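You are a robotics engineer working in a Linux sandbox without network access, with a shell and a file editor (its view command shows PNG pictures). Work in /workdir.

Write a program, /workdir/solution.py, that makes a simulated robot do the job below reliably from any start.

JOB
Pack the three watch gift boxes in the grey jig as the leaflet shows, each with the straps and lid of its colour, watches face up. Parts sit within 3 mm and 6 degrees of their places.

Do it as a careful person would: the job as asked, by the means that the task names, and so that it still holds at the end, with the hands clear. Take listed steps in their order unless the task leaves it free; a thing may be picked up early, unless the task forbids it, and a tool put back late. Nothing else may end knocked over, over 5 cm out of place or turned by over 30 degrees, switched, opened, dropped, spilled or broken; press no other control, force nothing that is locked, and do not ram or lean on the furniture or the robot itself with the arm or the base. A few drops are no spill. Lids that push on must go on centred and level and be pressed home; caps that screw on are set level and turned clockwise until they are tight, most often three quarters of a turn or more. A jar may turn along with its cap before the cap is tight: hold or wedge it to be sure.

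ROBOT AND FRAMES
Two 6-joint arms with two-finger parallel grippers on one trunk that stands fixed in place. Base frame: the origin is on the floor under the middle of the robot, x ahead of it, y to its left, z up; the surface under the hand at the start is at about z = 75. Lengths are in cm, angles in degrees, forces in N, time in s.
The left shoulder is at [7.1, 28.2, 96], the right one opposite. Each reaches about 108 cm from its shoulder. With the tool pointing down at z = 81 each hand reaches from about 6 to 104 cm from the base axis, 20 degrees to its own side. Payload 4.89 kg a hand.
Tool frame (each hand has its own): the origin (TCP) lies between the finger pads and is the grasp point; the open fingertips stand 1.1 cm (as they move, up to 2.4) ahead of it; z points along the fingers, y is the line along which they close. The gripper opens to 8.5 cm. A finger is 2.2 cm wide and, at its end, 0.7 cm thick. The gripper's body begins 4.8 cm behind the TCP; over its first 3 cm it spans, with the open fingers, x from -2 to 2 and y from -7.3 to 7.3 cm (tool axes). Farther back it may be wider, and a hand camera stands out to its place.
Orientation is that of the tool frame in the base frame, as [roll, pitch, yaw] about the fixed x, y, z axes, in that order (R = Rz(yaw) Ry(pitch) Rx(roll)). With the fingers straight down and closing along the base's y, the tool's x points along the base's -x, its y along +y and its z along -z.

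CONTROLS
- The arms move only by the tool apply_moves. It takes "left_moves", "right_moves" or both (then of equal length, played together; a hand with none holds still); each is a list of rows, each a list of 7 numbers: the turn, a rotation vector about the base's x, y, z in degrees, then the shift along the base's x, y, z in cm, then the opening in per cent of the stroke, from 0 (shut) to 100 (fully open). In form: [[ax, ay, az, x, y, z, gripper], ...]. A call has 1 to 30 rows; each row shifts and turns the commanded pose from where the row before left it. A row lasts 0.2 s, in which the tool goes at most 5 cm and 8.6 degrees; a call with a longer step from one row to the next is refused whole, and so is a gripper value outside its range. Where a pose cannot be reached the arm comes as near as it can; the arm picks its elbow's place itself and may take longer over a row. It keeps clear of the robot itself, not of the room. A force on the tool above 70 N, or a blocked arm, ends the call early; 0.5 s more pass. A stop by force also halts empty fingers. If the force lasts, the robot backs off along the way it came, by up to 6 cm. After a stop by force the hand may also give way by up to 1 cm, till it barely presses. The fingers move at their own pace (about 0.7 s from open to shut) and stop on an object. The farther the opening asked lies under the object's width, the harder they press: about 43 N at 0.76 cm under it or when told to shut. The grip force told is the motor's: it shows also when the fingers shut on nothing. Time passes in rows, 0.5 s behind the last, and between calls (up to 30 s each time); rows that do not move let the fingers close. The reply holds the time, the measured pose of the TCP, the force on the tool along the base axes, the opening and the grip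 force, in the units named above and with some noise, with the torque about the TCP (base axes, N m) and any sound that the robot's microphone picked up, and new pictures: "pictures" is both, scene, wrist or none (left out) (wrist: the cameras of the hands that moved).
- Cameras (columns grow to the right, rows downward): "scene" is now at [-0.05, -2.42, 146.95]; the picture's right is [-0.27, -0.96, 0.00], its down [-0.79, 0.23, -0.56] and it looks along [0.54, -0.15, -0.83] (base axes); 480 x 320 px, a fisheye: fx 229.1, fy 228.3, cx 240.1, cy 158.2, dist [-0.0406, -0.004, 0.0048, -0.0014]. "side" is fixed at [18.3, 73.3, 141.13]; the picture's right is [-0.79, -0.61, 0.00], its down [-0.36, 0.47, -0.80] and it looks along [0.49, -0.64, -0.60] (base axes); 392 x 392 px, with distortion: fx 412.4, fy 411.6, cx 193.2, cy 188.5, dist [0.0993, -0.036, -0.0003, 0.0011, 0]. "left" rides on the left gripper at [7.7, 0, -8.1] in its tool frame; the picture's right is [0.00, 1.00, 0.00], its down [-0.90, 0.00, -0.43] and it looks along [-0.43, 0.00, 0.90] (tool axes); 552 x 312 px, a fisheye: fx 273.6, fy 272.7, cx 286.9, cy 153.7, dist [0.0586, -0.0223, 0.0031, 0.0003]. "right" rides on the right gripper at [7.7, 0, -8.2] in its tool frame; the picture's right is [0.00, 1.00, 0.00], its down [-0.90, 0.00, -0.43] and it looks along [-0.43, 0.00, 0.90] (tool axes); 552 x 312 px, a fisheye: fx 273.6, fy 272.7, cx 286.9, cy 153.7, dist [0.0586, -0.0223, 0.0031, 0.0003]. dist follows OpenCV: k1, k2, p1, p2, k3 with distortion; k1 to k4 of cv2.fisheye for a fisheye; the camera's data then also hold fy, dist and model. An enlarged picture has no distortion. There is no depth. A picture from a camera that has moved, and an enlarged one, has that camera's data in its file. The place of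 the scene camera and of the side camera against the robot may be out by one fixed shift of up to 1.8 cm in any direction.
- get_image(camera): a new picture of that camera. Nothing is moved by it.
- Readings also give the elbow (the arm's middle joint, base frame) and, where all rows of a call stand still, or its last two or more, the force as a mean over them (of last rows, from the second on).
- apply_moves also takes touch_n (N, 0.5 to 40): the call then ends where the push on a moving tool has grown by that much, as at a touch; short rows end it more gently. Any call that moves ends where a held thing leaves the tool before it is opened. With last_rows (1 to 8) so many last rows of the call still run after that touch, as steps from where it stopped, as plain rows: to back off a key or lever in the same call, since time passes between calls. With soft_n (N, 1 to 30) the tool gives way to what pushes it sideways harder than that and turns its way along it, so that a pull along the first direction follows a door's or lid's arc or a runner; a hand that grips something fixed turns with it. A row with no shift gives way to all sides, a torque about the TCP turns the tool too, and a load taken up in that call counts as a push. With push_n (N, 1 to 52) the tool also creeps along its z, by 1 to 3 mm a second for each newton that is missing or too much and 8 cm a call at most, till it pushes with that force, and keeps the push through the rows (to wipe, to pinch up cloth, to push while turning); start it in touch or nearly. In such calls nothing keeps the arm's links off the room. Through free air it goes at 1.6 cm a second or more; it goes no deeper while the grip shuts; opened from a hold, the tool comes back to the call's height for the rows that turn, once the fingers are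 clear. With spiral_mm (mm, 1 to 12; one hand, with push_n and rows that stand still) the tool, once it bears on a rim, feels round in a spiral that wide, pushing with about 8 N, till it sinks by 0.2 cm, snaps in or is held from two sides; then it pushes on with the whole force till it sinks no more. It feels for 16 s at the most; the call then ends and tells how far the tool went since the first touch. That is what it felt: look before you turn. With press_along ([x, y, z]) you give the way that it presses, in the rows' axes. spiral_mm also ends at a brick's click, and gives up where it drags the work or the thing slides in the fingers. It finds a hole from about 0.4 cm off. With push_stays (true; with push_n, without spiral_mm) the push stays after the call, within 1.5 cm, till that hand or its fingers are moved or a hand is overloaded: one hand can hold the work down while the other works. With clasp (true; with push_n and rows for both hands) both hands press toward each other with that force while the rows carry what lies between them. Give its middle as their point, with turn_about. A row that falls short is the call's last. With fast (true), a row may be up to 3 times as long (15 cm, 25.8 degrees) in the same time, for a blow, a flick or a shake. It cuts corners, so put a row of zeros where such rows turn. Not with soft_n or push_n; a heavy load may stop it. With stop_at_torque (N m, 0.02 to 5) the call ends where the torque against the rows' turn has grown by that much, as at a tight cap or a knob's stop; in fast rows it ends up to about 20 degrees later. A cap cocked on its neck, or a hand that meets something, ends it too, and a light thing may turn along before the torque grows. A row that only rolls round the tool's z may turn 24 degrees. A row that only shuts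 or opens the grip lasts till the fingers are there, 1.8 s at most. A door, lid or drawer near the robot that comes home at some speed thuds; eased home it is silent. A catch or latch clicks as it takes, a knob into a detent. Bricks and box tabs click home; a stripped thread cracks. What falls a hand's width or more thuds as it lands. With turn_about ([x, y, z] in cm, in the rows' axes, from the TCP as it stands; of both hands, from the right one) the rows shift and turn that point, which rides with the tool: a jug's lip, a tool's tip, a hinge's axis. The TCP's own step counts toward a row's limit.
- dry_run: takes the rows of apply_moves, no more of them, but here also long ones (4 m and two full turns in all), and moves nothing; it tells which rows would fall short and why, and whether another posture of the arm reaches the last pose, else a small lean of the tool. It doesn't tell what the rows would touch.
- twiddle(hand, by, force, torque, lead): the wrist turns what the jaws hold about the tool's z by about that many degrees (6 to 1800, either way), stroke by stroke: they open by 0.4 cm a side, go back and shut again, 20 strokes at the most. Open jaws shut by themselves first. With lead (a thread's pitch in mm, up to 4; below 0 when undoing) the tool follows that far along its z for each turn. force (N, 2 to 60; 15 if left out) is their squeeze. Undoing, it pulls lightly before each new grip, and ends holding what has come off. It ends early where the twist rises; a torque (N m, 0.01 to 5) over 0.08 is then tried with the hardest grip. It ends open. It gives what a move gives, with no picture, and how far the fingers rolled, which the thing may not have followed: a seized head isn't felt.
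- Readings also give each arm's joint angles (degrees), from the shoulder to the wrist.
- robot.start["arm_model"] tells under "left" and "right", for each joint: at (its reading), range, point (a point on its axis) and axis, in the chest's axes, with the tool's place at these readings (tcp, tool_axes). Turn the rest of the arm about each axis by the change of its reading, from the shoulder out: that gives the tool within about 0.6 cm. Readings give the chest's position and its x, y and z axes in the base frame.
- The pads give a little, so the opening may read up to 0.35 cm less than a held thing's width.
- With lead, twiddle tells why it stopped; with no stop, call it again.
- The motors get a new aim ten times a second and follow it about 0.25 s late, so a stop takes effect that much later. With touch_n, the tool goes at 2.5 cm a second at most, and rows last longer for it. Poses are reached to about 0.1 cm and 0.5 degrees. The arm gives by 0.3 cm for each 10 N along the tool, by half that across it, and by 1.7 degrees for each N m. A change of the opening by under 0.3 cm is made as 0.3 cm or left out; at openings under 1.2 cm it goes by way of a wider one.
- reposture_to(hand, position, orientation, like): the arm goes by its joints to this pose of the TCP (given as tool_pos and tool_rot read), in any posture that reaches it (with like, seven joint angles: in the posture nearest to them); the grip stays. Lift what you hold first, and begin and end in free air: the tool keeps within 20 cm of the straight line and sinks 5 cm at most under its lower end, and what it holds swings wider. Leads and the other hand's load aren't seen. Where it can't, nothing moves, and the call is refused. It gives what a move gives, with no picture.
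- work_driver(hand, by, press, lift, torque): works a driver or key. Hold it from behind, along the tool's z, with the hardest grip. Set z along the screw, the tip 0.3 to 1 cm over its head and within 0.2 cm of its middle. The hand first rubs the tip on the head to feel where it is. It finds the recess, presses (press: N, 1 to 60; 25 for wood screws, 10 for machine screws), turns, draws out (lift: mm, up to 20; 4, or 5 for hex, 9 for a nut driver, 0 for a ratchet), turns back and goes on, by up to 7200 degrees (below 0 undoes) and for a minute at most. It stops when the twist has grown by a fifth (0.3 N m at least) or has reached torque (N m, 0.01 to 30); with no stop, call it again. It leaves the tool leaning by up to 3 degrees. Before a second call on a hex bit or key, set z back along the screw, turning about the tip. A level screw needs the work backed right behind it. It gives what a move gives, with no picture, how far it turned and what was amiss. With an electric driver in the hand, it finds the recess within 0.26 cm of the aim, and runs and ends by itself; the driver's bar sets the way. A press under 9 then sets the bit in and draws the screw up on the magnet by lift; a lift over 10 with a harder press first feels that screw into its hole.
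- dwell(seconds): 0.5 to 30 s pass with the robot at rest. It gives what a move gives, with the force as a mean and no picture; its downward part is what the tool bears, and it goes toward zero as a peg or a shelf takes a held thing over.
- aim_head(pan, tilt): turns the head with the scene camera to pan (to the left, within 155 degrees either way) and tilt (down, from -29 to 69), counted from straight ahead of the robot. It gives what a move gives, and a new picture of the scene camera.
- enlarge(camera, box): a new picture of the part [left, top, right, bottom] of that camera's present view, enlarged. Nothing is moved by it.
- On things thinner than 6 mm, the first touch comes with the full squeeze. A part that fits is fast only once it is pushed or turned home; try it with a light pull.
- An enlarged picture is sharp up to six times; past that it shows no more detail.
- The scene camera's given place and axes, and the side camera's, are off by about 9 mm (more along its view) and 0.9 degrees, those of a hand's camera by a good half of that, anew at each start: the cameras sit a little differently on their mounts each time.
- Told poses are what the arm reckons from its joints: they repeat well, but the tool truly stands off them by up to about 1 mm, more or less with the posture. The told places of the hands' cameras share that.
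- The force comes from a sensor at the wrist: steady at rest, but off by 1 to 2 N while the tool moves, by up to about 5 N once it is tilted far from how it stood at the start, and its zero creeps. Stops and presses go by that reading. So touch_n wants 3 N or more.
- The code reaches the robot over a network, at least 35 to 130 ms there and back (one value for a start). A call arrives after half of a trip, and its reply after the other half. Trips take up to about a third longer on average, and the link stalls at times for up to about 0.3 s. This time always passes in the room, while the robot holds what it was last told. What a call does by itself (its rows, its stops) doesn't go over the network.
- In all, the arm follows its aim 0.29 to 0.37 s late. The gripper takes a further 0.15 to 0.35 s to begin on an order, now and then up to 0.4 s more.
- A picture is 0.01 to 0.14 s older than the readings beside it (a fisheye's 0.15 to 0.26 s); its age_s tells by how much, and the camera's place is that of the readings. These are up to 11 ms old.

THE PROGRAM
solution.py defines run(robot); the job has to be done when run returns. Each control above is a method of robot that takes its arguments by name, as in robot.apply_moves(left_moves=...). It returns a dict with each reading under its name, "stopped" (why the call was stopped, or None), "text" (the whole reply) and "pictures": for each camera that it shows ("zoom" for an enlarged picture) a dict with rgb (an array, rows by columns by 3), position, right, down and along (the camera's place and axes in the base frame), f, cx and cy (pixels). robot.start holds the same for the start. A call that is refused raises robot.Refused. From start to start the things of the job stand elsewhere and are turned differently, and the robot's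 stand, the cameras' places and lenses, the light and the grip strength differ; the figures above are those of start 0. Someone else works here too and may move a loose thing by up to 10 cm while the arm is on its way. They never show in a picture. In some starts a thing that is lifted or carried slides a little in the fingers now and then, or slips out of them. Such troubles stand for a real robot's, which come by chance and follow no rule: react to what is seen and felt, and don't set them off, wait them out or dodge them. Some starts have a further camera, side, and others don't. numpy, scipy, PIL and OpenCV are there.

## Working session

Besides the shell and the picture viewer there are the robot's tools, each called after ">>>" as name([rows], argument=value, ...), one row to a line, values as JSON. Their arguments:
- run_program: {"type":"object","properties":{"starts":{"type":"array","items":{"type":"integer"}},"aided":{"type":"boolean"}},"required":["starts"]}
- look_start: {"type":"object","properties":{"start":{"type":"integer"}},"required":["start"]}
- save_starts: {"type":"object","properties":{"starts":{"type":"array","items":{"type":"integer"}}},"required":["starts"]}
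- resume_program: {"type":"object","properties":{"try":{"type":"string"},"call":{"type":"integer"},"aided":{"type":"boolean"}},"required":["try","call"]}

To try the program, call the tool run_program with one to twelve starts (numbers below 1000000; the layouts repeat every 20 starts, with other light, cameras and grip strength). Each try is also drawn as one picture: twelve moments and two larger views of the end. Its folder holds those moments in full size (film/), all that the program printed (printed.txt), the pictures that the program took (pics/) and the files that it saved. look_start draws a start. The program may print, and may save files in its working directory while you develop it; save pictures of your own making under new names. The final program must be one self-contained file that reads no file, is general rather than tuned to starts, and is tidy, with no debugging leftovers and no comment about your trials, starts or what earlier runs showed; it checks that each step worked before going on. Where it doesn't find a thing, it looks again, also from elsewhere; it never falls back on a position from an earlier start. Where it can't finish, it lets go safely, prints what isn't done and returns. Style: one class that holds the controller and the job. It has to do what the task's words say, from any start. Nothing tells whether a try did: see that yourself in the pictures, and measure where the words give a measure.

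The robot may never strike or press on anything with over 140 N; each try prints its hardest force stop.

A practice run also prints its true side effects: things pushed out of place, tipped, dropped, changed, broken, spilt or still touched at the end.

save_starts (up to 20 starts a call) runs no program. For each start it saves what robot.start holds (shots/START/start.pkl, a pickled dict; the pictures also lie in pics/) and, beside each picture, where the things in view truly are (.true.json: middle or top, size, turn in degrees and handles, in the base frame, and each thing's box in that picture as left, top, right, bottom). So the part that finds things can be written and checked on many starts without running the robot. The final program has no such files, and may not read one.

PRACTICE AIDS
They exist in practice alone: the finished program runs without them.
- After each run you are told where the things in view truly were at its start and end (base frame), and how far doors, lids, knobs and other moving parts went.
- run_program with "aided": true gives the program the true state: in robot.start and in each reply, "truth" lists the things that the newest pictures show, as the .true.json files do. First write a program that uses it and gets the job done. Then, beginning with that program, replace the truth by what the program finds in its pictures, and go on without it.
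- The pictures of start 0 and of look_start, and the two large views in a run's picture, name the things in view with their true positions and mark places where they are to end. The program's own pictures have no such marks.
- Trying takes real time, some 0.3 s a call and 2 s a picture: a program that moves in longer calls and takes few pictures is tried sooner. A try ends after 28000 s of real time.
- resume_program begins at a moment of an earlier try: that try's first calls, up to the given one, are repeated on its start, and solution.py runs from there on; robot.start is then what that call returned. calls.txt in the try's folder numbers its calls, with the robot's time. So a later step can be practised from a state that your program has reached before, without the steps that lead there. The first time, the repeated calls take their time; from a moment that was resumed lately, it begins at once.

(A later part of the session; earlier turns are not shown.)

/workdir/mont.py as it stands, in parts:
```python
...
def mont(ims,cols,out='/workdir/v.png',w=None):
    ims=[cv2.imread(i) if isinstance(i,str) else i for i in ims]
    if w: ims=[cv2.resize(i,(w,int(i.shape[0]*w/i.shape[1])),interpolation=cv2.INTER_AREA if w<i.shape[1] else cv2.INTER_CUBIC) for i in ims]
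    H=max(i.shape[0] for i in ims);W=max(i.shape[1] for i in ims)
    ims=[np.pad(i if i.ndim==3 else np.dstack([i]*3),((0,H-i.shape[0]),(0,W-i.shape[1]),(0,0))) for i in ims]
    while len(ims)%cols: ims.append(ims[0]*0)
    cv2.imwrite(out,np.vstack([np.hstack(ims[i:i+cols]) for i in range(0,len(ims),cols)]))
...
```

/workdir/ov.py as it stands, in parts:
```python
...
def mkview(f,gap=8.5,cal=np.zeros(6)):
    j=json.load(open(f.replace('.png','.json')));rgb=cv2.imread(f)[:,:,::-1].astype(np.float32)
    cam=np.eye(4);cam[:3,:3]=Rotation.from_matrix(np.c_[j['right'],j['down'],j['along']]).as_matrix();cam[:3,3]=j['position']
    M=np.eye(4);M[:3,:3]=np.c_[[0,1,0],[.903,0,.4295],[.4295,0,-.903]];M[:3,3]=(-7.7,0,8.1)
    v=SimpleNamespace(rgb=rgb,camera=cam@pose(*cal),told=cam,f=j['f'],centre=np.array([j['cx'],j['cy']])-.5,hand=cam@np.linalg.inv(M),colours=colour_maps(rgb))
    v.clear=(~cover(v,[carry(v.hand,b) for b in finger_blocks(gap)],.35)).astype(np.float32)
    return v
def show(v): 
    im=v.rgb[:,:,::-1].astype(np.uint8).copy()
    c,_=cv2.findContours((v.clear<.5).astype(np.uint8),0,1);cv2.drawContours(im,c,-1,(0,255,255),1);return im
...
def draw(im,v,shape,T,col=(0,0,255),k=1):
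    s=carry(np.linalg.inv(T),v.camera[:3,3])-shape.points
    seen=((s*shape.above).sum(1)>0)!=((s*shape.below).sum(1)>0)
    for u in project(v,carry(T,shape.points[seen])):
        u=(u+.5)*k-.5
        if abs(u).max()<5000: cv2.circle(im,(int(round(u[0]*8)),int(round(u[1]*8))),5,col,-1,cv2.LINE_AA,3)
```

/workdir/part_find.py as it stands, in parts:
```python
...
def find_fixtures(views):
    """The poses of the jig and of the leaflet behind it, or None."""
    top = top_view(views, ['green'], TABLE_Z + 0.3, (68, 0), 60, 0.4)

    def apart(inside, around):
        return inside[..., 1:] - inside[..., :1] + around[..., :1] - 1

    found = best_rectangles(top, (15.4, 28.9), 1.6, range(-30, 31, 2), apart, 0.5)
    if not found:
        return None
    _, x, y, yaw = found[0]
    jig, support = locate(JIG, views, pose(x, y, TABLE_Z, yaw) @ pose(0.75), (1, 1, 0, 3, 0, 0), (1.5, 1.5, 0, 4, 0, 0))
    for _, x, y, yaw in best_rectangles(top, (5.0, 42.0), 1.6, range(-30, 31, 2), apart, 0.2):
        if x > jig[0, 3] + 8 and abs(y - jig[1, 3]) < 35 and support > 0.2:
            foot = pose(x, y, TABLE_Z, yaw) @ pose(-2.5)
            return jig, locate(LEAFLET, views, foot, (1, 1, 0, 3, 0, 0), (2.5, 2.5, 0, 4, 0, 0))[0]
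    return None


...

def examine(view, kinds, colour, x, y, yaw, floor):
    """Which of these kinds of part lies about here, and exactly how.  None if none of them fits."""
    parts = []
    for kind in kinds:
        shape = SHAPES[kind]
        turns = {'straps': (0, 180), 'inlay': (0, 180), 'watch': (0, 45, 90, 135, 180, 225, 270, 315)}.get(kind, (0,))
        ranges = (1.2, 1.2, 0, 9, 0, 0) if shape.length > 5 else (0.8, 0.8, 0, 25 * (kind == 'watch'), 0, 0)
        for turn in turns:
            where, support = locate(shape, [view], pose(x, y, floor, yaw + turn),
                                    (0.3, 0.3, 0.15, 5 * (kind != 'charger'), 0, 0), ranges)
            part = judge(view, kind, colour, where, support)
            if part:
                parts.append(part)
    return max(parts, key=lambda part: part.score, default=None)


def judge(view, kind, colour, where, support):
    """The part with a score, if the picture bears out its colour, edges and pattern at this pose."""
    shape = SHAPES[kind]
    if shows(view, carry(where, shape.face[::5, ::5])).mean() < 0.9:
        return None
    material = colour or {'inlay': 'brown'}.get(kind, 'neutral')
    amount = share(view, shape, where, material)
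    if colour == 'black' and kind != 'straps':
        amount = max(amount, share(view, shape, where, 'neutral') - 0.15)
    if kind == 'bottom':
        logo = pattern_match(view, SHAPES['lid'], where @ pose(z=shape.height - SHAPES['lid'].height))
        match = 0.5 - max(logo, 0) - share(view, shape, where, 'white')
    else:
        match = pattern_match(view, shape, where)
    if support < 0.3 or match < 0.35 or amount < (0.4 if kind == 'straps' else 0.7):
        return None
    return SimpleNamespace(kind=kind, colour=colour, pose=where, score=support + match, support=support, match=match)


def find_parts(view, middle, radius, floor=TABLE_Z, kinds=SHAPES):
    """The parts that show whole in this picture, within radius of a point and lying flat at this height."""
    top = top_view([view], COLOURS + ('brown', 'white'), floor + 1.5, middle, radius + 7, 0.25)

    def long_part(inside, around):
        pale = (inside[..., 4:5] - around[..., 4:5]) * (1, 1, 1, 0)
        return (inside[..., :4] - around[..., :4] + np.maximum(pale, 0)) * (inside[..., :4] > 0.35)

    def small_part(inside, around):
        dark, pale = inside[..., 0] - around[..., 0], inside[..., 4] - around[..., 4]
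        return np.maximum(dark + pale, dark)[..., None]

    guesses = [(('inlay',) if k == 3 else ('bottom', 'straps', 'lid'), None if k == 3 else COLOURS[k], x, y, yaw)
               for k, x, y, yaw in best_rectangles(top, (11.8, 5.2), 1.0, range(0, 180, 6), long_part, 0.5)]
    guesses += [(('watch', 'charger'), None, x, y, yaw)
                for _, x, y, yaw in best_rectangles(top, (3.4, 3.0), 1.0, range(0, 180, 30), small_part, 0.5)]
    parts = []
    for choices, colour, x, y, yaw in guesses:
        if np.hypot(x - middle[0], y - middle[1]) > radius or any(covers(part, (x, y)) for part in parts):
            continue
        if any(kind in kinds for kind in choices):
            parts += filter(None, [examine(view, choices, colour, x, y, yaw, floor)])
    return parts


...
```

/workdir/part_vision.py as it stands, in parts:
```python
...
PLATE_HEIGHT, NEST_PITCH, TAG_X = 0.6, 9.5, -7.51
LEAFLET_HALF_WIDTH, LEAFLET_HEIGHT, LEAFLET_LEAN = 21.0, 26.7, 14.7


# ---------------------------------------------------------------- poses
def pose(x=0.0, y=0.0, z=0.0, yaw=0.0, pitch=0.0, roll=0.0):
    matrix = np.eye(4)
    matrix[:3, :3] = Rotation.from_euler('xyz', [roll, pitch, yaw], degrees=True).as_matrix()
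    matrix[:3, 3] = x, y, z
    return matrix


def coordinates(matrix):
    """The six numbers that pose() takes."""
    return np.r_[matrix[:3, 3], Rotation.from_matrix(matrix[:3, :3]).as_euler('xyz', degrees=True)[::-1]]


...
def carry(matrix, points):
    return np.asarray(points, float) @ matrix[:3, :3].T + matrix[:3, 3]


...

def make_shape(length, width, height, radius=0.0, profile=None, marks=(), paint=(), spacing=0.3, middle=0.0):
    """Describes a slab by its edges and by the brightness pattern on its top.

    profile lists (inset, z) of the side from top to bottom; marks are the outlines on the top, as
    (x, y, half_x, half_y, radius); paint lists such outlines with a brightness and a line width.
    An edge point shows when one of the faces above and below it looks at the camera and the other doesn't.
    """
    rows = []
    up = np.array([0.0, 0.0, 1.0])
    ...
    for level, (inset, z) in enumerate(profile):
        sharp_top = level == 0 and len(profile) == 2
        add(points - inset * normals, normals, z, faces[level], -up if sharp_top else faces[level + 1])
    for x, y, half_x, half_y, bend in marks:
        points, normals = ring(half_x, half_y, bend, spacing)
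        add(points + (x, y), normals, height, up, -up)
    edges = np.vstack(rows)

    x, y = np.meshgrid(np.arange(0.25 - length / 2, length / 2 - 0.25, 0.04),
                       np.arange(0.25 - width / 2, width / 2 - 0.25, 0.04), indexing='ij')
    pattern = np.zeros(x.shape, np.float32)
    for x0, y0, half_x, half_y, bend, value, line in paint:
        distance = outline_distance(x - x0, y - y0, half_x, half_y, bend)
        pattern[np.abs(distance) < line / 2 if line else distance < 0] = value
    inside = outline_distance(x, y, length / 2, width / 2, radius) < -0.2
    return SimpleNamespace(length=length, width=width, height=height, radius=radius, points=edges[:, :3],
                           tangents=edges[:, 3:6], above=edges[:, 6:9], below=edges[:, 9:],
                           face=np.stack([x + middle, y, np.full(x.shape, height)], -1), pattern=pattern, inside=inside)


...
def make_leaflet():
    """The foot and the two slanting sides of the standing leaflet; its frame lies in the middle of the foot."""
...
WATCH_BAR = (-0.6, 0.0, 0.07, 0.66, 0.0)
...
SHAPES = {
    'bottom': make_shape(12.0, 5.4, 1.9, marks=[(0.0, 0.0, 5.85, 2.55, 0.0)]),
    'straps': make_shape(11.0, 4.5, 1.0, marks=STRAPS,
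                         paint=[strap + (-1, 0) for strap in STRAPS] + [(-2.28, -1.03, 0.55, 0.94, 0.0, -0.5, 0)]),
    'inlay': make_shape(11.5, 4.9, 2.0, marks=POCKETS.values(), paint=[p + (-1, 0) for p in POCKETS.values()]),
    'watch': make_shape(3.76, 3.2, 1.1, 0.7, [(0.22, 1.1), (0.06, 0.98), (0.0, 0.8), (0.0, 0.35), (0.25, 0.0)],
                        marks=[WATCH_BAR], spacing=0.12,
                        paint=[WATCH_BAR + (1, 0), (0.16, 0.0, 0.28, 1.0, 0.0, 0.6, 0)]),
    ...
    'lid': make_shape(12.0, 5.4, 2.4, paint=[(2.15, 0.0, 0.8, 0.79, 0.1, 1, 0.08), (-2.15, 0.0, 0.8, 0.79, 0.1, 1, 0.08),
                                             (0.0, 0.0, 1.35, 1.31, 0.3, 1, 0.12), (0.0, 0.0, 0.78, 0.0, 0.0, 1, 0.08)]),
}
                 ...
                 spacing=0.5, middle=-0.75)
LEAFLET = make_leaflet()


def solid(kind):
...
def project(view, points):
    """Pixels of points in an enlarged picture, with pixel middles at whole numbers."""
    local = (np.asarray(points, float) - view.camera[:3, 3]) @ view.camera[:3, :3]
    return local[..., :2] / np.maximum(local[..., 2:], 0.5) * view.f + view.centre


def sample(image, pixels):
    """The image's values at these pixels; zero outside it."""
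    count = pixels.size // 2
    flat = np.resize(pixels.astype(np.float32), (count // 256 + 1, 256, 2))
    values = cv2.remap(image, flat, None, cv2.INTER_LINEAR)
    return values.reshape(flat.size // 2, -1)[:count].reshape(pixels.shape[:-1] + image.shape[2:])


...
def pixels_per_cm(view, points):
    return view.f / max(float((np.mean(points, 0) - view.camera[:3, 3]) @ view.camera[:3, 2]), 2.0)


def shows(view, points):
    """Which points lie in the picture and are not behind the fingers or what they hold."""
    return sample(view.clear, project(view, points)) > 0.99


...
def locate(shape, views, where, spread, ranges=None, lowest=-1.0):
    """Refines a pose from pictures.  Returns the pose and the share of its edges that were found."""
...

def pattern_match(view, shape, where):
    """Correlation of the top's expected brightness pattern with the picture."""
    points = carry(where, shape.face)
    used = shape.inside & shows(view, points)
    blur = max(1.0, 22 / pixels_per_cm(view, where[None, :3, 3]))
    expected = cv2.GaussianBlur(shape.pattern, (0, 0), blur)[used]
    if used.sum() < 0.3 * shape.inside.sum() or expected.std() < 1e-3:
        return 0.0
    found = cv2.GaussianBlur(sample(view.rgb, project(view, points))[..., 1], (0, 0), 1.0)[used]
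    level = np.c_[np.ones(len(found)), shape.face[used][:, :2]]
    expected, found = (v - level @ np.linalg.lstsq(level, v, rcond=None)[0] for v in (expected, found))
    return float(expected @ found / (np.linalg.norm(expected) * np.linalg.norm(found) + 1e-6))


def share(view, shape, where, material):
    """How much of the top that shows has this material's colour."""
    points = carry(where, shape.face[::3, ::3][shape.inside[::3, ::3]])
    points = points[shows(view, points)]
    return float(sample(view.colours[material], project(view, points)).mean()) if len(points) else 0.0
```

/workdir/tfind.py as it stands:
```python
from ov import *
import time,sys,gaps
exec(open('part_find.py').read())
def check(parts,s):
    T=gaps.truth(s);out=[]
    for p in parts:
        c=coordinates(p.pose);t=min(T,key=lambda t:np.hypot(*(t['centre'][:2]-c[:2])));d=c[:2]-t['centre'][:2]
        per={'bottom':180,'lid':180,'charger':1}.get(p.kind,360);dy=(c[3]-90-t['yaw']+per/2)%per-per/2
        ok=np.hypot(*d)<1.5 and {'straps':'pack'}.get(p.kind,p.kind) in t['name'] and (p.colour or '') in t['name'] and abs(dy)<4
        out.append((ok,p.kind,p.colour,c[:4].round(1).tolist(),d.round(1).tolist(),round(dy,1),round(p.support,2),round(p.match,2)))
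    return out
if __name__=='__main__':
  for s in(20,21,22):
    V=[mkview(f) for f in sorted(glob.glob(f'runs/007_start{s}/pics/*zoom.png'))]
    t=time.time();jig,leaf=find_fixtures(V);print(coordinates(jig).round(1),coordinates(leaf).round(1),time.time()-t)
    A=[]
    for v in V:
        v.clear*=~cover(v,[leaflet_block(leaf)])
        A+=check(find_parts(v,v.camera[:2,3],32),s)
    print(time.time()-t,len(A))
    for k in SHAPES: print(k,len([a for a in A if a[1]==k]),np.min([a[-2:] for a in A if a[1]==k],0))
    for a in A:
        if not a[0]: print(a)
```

View /workdir/v.png

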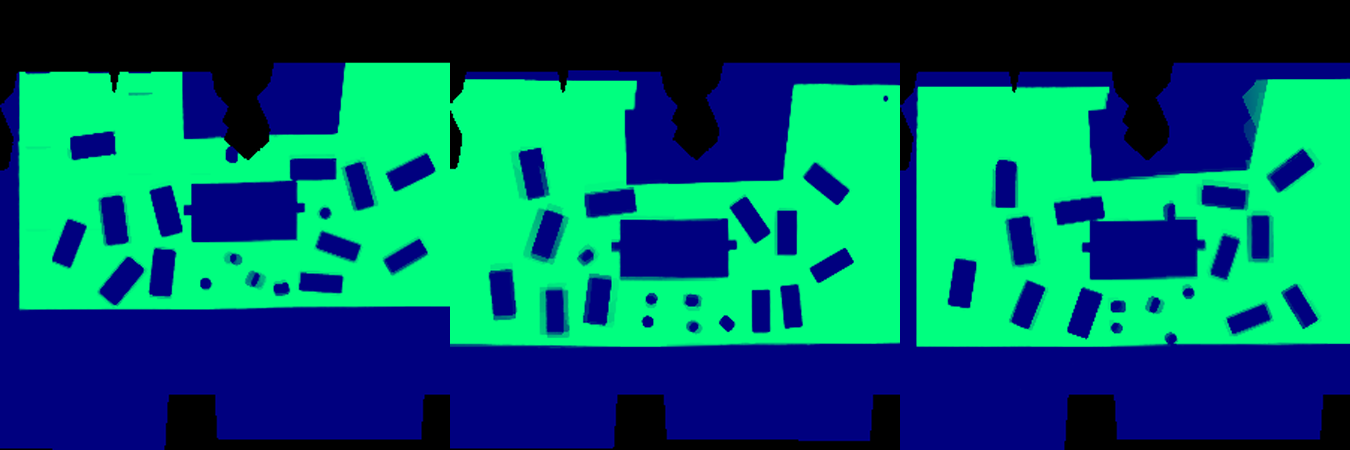

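```bash
cd /workdir; python3 - <<'E'
s=open('part_find.py').read()
s=s.replace('''        return inside[..., 1:] - inside[..., :1] + around[..., :1] - 1
''','''        green_inside, green_around = (m[..., :1] / np.maximum(m[..., 1:], 0.1) for m in (inside, around))
        return (green_around - 2 * green_inside) * (inside[..., 1:] > 0.6)
''').replace("range(-30, 31, 2), apart, 0.2)","range(-30, 31, 2), apart, 0.25)")
open('part_find.py','w').write(s)
s=open('tfind.py').read()
s=s.replace("np.min([a[-2:] for a in A if a[1]==k],0)","np.min([a[-2:] for a in A if a[1]==k]+[[9,9]],0)")
open('tfind.py','w').write(s)
E
python3 -m cProfile -s cumtime tfind.py | cut -c1-150 | head -75
```

```text
[72.1 -5.6 75.   0.5  0.   0. ] [91.8 -9.3 75.   2.   0.   0. ] 0.5101063251495361
21.56175971031189 50
bottom 0 [9 9]
straps 11 [0.6  0.93]
inlay 7 [0.7  0.95]
watch 13 [0.33 0.35]
charger 11 [0.63 0.95]
lid 8 [0.51 0.35]
(False, 'lid', 'blue', [55.0, 16.8, 75.2, 174.0], [-0.7, -0.6], np.float64(-0.0), 0.8, 0.35)
(np.False_, 'charger', None, [52.3, 5.3, 75.1, 0.0], [-7.1, 7.4], np.float64(0.0), 0.63, 0.96)
(np.False_, 'watch', None, [58.5, 41.7, 75.0, 160.3], [-5.1, -0.7], np.float64(-178.7), 0.33, 0.37)
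(np.False_, 'watch', None, [59.4, 43.1, 74.9, -21.1], [-4.2, 0.7], np.float64(-0.1), 0.34, 0.48)
(np.False_, 'watch', None, [62.5, -51.4, 75.1, -149.4], [3.0, -2.9], np.float64(90.6), 0.43, 0.42)
(np.False_, 'lid', 'blue', [69.2, 29.5, 75.0, 7.9], [-2.9, 13.2], np.float64(-6.1), 0.88, 0.95)
(np.False_, 'watch', None, [53.4, -8.9, 75.0, 152.3], [-0.2, -1.0], np.float64(178.3), 0.52, 0.63)
(np.False_, 'charger', None, [52.3, 5.2, 75.1, 0.0], [-7.1, 7.3], np.float64(0.0), 0.65, 0.97)
(np.False_, 'watch', None, [65.1, -10.7, 75.0, -89.5], [5.7, -8.6], np.float64(-155.5), 0.37, 0.35)
(np.False_, 'lid', 'blue', [69.3, 29.5, 75.1, 7.9], [-2.8, 13.2], np.float64(-6.1), 0.91, 0.96)
(np.False_, 'charger', None, [52.3, 5.2, 75.1, 0.0], [-7.1, 7.3], np.float64(0.0), 0.69, 0.96)
(np.False_, 'lid', 'blue', [69.4, 29.7, 75.4, 8.0], [-2.7, 13.4], np.float64(-6.0), 0.9, 0.96)
(np.False_, 'watch', None, [75.4, 56.7, 75.0, -179.5], [11.8, 14.3], np.float64(-158.5), 0.33, 0.35)
(np.False_, 'watch', None, [62.3, -51.7, 74.7, -150.0], [2.8, -3.2], np.float64(90.0), 0.41, 0.52)
[62.5  0.2 75.  -0.1  0.   0. ] [79.3 -7.9 75.   1.8  0.   0. ] 0.43454670906066895
23.30897879600525 54
bottom 1 [0.4  0.47]
straps 11 [0.54 0.92]
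inlay 10 [0.34 0.4 ]
watch 17 [0.3  0.35]
charger 6 [0.56 0.95]
lid 9 [0.5  0.35]
(False, 'lid', 'blue', [48.2, 20.7, 74.9, 172.9], [0.2, 0.5], np.float64(-0.1), 0.77, 0.35)
(np.False_, 'charger', None, [40.5, -5.3, 75.3, 0.0], [-7.4, -1.0], np.float64(0.0), 0.58, 0.97)
(np.False_, 'watch', None, [71.5, -61.8, 75.0, -179.7], [-7.3, -20.8], np.float64(-50.7), 0.37, 0.47)
(np.False_, 'bottom', 'black', [33.3, 26.3, 74.8, 90.0], [-11.8, -5.5], np.float64(89.0), 0.4, 0.47)
(np.False_, 'lid', 'blue', [65.4, 33.8, 75.5, 161.6], [5.5, 10.6], np.float64(31.6), 0.66, 0.72)
(np.False_, 'watch', None, [48.9, 30.6, 75.0, 90.7], [3.8, -1.2], np.float64(89.7), 0.38, 0.48)
(np.False_, 'watch', None, [48.6, 32.6, 75.0, -178.6], [3.5, 0.8], np.float64(-179.6), 0.38, 0.54)
(np.False_, 'watch', None, [33.7, 19.4, 75.0, -89.1], [-14.3, -0.8], np.float64(-82.1), 0.3, 0.41)
(np.False_, 'watch', None, [39.9, 30.5, 75.0, 90.6], [-5.2, -1.3], np.float64(89.6), 0.37, 0.38)
(np.False_, 'watch', None, [41.6, -13.9, 74.9, 138.7], [0.0, 0.4], np.float64(89.7), 0.46, 0.49)
(np.False_, 'charger', None, [41.0, -4.9, 74.9, 0.0], [-6.9, -0.6], np.float64(0.0), 0.72, 0.95)
(np.False_, 'watch', None, [35.0, -22.2, 75.0, 91.2], [-9.8, 1.2], np.float64(90.2), 0.34, 0.35)
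(False, 'lid', 'pink', [50.1, 46.0, 74.7, 4.9], [0.4, 0.4], np.float64(-0.1), 0.84, 0.35)
(np.False_, 'watch', None, [41.1, 32.1, 75.0, -89.4], [-4.0, 0.3], np.float64(-90.4), 0.38, 0.48)
(np.False_, 'inlay', None, [61.3, -29.7, 75.0, -0.6], [-4.6, 0.6], np.float64(0.4), 0.34, 0.4)
(np.False_, 'charger', None, [40.8, -4.7, 75.0, 0.0], [-7.1, -0.4], np.float64(0.0), 0.67, 0.96)
[62.1 -5.1 75.   0.4  0.   0. ] [104.9  25.1  75.   -0.4   0.    0. ] 0.5314841270446777
24.67702341079712 47
bottom 1 [0.32 0.43]
straps 10 [0.6  0.87]
inlay 12 [0.31 0.4 ]
watch 11 [0.3  0.36]
charger 3 [0.71 0.93]
lid 10 [0.71 0.37]
(False, 'lid', 'blue', [44.5, 11.0, 74.9, 160.7], [-0.4, -0.1], np.float64(-0.3), 0.83, 0.37)
(np.False_, 'lid', 'blue', [63.9, 27.5, 74.8, 8.8], [-15.2, -4.6], np.float64(10.8), 0.79, 0.88)
(np.False_, 'lid', 'blue', [63.9, 27.5, 75.2, 8.8], [-15.2, -4.6], np.float64(10.8), 0.93, 0.92)
(np.False_, 'lid', 'blue', [63.8, 27.5, 75.3, 8.7], [-15.3, -4.6], np.float64(10.7), 0.92, 0.92)
(np.False_, 'lid', 'blue', [63.9, 27.6, 75.4, 9.3], [-15.2, -4.5], np.float64(11.3), 0.88, 0.93)
(np.False_, 'watch', None, [84.9, -31.8, 75.1, 92.2], [9.8, -5.0], np.float64(9.2), 0.38, 0.46)
(np.False_, 'bottom', 'black', [33.5, 25.8, 74.9, 90.3], [-13.6, -0.2], np.float64(-67.7), 0.32, 0.43)
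(np.False_, 'watch', None, [33.9, 18.9, 75.0, -90.1], [-11.0, 7.8], np.float64(108.9), 0.32, 0.36)
(np.False_, 'watch', None, [34.2, -19.6, 75.0, 82.2], [-15.5, -2.2], np.float64(17.2), 0.38, 0.47)
(np.False_, 'watch', None, [34.2, -6.1, 75.0, 90.3], [-6.7, -8.6], np.float64(136.3), 0.39, 0.37)
(np.False_, 'watch', None, [83.3, -13.3, 75.0, 164.6], [11.6, -0.9], np.float64(164.6), 0.3, 0.42)
(np.False_, 'inlay', None, [61.7, -36.2, 75.0, 0.6], [-2.8, 0.1], np.float64(0.6), 0.31, 0.4)
(np.False_, 'watch', None, [42.8, -47.5, 74.9, 120.6], [-3.3, -0.7], np.float64(90.6), 0.42, 0.59)
         9044034 function calls (9028712 primitive calls) in 71.094 seconds

   Ordered by: cumulative time

   ncalls  tottime  percall  cumtime  percall filename:lineno(function)
    399/1    0.005    0.000   71.095   71.095 {built-in method builtins.exec}
        1    0.011    0.011   71.095   71.095 tfind.py:1(<module>)
       36    0.032    0.001   68.001    1.889 <string>:109(find_parts)
```

```bash
cd /workdir; python3 - <<'E'
s=open('part_vision.py').read()
s=s.replace('''    matrix = np.eye(4)
    matrix[:3, :3] = Rotation.from_euler('xyz', [roll, pitch, yaw], degrees=True).as_matrix()
    matrix[:3, 3] = x, y, z
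    return matrix
''','''    angles = np.radians([yaw, pitch, roll])
    (cy, cp, cr), (sy, sp, sr) = np.cos(angles), np.sin(angles)
    return np.array([[cy * cp, cy * sp * sr - sy * cr, cy * sp * cr + sy * sr, x],
                     [sy * cp, sy * sp * sr + cy * cr, sy * sp * cr - cy * sr, y],
                     [-sp, cp * sr, cp * cr, z],
                     [0, 0, 0, 1]])
''')
a=s.index('def pattern_match(');b=s.index('def share(')
s=s[:a]+'''def pattern_match(view, shape, where, mix=(0, 1, 0)):
    """Correlation of the detail painted on the shape's top with a mix of the picture's red, green and blue."""
    points = carry(where, shape.face)
    used = shape.inside & shows(view, points)
    if used.sum() < 0.3 * shape.inside.sum():
        return 0.0
    weight = used.astype(np.float32)

    def detail(image, blur):
        fine, coarse = (cv2.GaussianBlur(image * weight, (0, 0), b) / (cv2.GaussianBlur(weight, (0, 0), b) + 1e-6)
                        for b in (blur, shape.detail / FACE_CELL))
        return (fine - coarse)[used]

    expected = detail(shape.pattern, max(1.0, 22 / pixels_per_cm(view, where[None, :3, 3])))
    found = detail(sample(view.rgb, project(view, points)) @ np.float32(mix), 1.0)
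    return float(expected @ found / (np.linalg.norm(expected) * np.sqrt(found @ found + len(found)) + 1e-6))


'''+s[b:]
s=s.replace("paint=(), spacing=0.3, middle=0.0):","paint=(), detail=1.0, spacing=0.3,\n               middle=0.0):")
s=s.replace("length / 2 - 0.25, 0.04)","length / 2 - 0.25, FACE_CELL)").replace("width / 2 - 0.25, 0.04)","width / 2 - 0.25, FACE_CELL)")
s=s.replace("pattern=pattern, inside=inside)","pattern=pattern,\n                           inside=inside, detail=detail)")
s=s.replace("LEAFLET_HALF_WIDTH, LEAFLET_HEIGHT, LEAFLET_LEAN = 21.0, 26.7, 14.7\n","LEAFLET_HALF_WIDTH, LEAFLET_HEIGHT, LEAFLET_LEAN = 21.0, 26.7, 14.7\nFACE_CELL = 0.05\n")
s=s.replace("marks=[WATCH_BAR], spacing=0.12,","marks=[WATCH_BAR], detail=0.5, spacing=0.12,")
s=s.replace("(0.0, 0.0, 0.78, 0.0, 0.0, 1, 0.08)]),","(0.0, 0.0, 0.78, 0.0, 0.0, 1, 0.08)],\n                      detail=0.25),")
s=s.replace("LEAFLET = make_leaflet()\n","LEAFLET = make_leaflet()\nWATCH_CYAN = make_shape(3.76, 3.2, 1.1, 0.7, paint=[WATCH_BAR + (1, 0)], detail=0.5)\n")
s=s.replace("max(1.0, 22 /","max(1.0, 18 /")
open('part_vision.py','w').write(s)
s=open('part_find.py').read()
s=s.replace("if x > jig[0, 3] + 8 and abs(y - jig[1, 3]) < 35 and support > 0.2:","if 9 < x - jig[0, 3] < 32 and abs(y - jig[1, 3]) < 25 and support > 0.2:")
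a=s.index('def examine(');b=s.index('def find_parts(')
s=s[:a]+'''def examine(view, kinds, colour, x, y, yaw, floor):
    """Which of these kinds of part lies about here, and exactly how.  None if none of them fits."""
    parts = []
    for kind in kinds:
        shape = SHAPES[kind]
        ranges = (1.2, 1.2, 0, 9, 0, 0) if shape.length > 5 else (0.8, 0.8, 0, 25 * (kind == 'watch'), 0, 0)
        spread = (0.3, 0.3, 0.15, 5 * (kind != 'charger'), 0, 0)
        for turn in range(0, 360, {'straps': 180, 'inlay': 180, 'watch': 45}.get(kind, 360)):
            guess = pose(x, y, floor, yaw + turn)
            if has_colour(view, kind, colour, guess, 0.7):
                parts.append(judge(view, kind, colour, *locate(shape, [view], guess, spread, ranges)))
        if any(part and part.score > 1.4 for part in parts):
            break
    return max(filter(None, parts), key=lambda part: part.score, default=None)


def has_colour(view, kind, colour, where, leniency=1.0):
    """Whether the top at this pose shows the materials that such a part has."""
    def amount(material):
        return share(view, SHAPES[kind], where, material) / leniency

    if kind == 'straps':
        return amount(colour) > 0.35 and amount('white') > 0.08
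    if kind == 'watch':
        return amount('neutral') + amount('blue') > 0.85
    if kind == 'charger':
        return amount('white') > 0.75
    return amount({None: 'brown', 'black': 'neutral'}.get(colour, colour)) > 0.75


def judge(view, kind, colour, where, support):
    """The part with a score, if the picture bears out its colour, edges and pattern at this pose."""
    shape = SHAPES[kind]
    if support < 0.25 or shows(view, carry(where, shape.face[::5, ::5])).mean() < 0.9:
        return None
    if kind == 'bottom':
        logo = pattern_match(view, SHAPES['lid'], where @ pose(z=shape.height - SHAPES['lid'].height))
        match = 0.7 - max(logo, 0) - share(view, shape, where, 'white')
    else:
        match = pattern_match(view, shape, where)
    if kind == 'watch':
        match = min(match + 0.1, pattern_match(view, WATCH_CYAN, where, (-1, 0.5, 0.5)) + 0.1)
    if match < 0.5 or not has_colour(view, kind, colour, where):
        return None
    return SimpleNamespace(kind=kind, colour=colour, pose=where, score=support + match, support=support, match=match)


'''+s[b:]
s=s.replace("('bottom', 'straps', 'lid')","('lid', 'straps', 'bottom')").replace("(('watch', 'charger'), None","(('charger', 'watch'), None")
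s=s.replace('''    def long_part(inside, around):
        pale = (inside[..., 4:5] - around[..., 4:5]) * (1, 1, 1, 0)
        return (inside[..., :4] - around[..., :4] + np.maximum(pale, 0)) * (inside[..., :4] > 0.35)

    def small_part(inside, around):
        dark, pale = inside[..., 0] - around[..., 0], inside[..., 4] - around[..., 4]
        return np.maximum(dark + pale, dark)[..., None]
''','''    def long_part(inside, around):
        contrast = inside - around - (1 - around[..., 5:])
        pale = np.maximum(contrast[..., 4:5], 0) * np.float32([1, 1, 1, 0])
        return (contrast[..., :4] + pale) * (inside[..., :4] > 0.35)

    def small_part(inside, around):
        contrast = inside - around - (1 - around[..., 5:])
        return contrast[..., :1] + np.maximum(contrast[..., 4:5], 0 - 1.0 * (inside[..., :1] < 0.6))
''').replace("return contrast[..., :1] + np.maximum(contrast[..., 4:5], 0 - 1.0 * (inside[..., :1] < 0.6))","return np.maximum(contrast[..., :1] + contrast[..., 4:5], contrast[..., :1])").replace("small_part, 0.5)","small_part, 0.55)")
open('part_find.py','w').write(s)
s=open('tfind.py').read()
s=s.replace("out.append((ok,","ok=ok or (np.hypot(*d)>4 and (p.kind=='charger' or (p.kind,p.colour)==('lid','blue')) and p.match>.7)\n        out.append((bool(ok),").replace("round(dy,1)","round(float(dy),1)")
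open('tfind.py','w').write(s)
E
python3 -m cProfile -s tottime tfind.py | cut -c1-150 | head -50
```

```text
[72.1 -5.6 75.   0.5  0.   0. ] [91.8 -9.3 75.   2.   0.   0. ] 0.4045217037200928
10.535033702850342 45
bottom 8 [0.45 0.68]
straps 9 [0.59 0.91]
inlay 7 [0.7  0.94]
watch 5 [0.6  0.51]
charger 10 [0.63 0.89]
lid 6 [0.74 0.81]
[62.5  0.2 75.  -0.1  0.   0. ] [79.3 -7.9 75.   1.8  0.   0. ] 0.5731868743896484
10.51953411102295 42
bottom 9 [0.28 0.68]
straps 11 [0.54 0.92]
inlay 9 [0.69 0.95]
watch 7 [0.59 0.57]
charger 6 [0.56 0.91]
lid 0 [9 9]
(False, 'bottom', 'pink', [73.6, 17.7, 74.9, 96.7], [-0.2, 0.7], -0.3, 0.28, 0.7)
(False, 'bottom', 'pink', [74.0, 16.9, 75.0, 96.9], [0.2, -0.1], -0.1, 0.33, 0.7)
(False, 'bottom', 'blue', [65.6, 33.8, 75.0, 161.1], [5.7, 10.6], 31.1, 0.4, 0.7)
[62.1 -5.1 75.   0.4  0.   0. ] [ 81.5 -12.2  75.    3.5   0.    0. ] 0.4414830207824707
9.081862926483154 38
bottom 5 [0.63 0.68]
straps 10 [0.61 0.86]
inlay 11 [0.71 0.93]
watch 2 [0.71 0.63]
charger 3 [0.71 0.92]
lid 7 [0.72 0.87]
         1899260 function calls (1883939 primitive calls) in 31.578 seconds

   Ordered by: internal time

   ncalls  tottime  percall  cumtime  percall filename:lineno(function)
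     4446    9.225    0.002    9.225    0.002 {warpAffine}
     1080    4.168    0.004    4.168    0.004 <string>:125(long_part)
     2964    2.569    0.001    2.569    0.001 {boxFilter}
    46083    2.453    0.000    2.453    0.000 {method 'reduce' of 'numpy.ufunc' objects}
      465    1.652    0.004    4.911    0.011 part_vision.py:298(search_edges)
     1560    1.559    0.001   13.479    0.009 <string>:20(rectangles)
     2124    1.152    0.001    4.637    0.002 part_vision.py:235(edge_strength)
    22167    0.786    0.000    0.790    0.000 part_vision.py:183(project)
    10341    0.776    0.000    0.776    0.000 {remap}
       78    0.645    0.008   18.926    0.243 <string>:34(best_rectangles)
    22857    0.568    0.000    0.568    0.000 {built-in method numpy.array}
     4996    0.552    0.000    0.552    0.000 {GaussianBlur}
      399    0.499    0.001    1.036    0.003 part_vision.py:51(corners)
      216    0.360    0.002    0.360    0.002 <string>:130(small_part)
    19744    0.313    0.000    0.313    0.000 {method 'astype' of 'numpy.ndarray' objects}
       36    0.298    0.008    0.298    0.008 {imread}
      933    0.262    0.000    0.270    0.000 _methods.py:98(_clip)
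      465    0.252    0.001    3.188    0.007 part_vision.py:262(fit_edges)
```

```bash
cd /workdir; python3 -c "
from tfind import *
V=[mkview(f) for f in sorted(glob.glob(f'runs/007_start21/pics/*zoom.png'))]
ims=[]
for k,(x,y,a) in ((4,(73.8,17,97)),(4,(65.4,33.8,161)),(6,(81.1,37.8,12))):
    v=V[k];T,s=locate(SHAPES['lid'],[v],pose(x,y,75,a),(0.3, 0.3, 0.15, 5, 0, 0),(1.2, 1.2, 0, 9, 0, 0))
    print(coordinates(T).round(2),s,pattern_match(v,SHAPES['lid'],T),judge(v,'lid','pink',T,s))
    im=cv2.resize(show(v),None,fx=3,fy=3,interpolation=cv2.INTER_CUBIC);draw(im,v,SHAPES['lid'],T,k=3);u=(project(v,T[:3,3]+[0,0,2])*3).astype(int)
    ims.append(im[max(0,u[1]-250):u[1]+250,max(0,u[0]-250):u[0]+250])
mont(ims,3)"
```

```text
[73.5  16.98 75.   96.92  0.    0.  ] 0.49395114242796484 -0.1577991396188736 None
[ 65.74  34.43  75.01 161.19   0.     0.  ] 0.5354227932903073 0.03254026919603348 None
[81.11 37.63 74.7  11.25  0.    0.  ] 0.5480059364261174 0.12792803347110748 None
```

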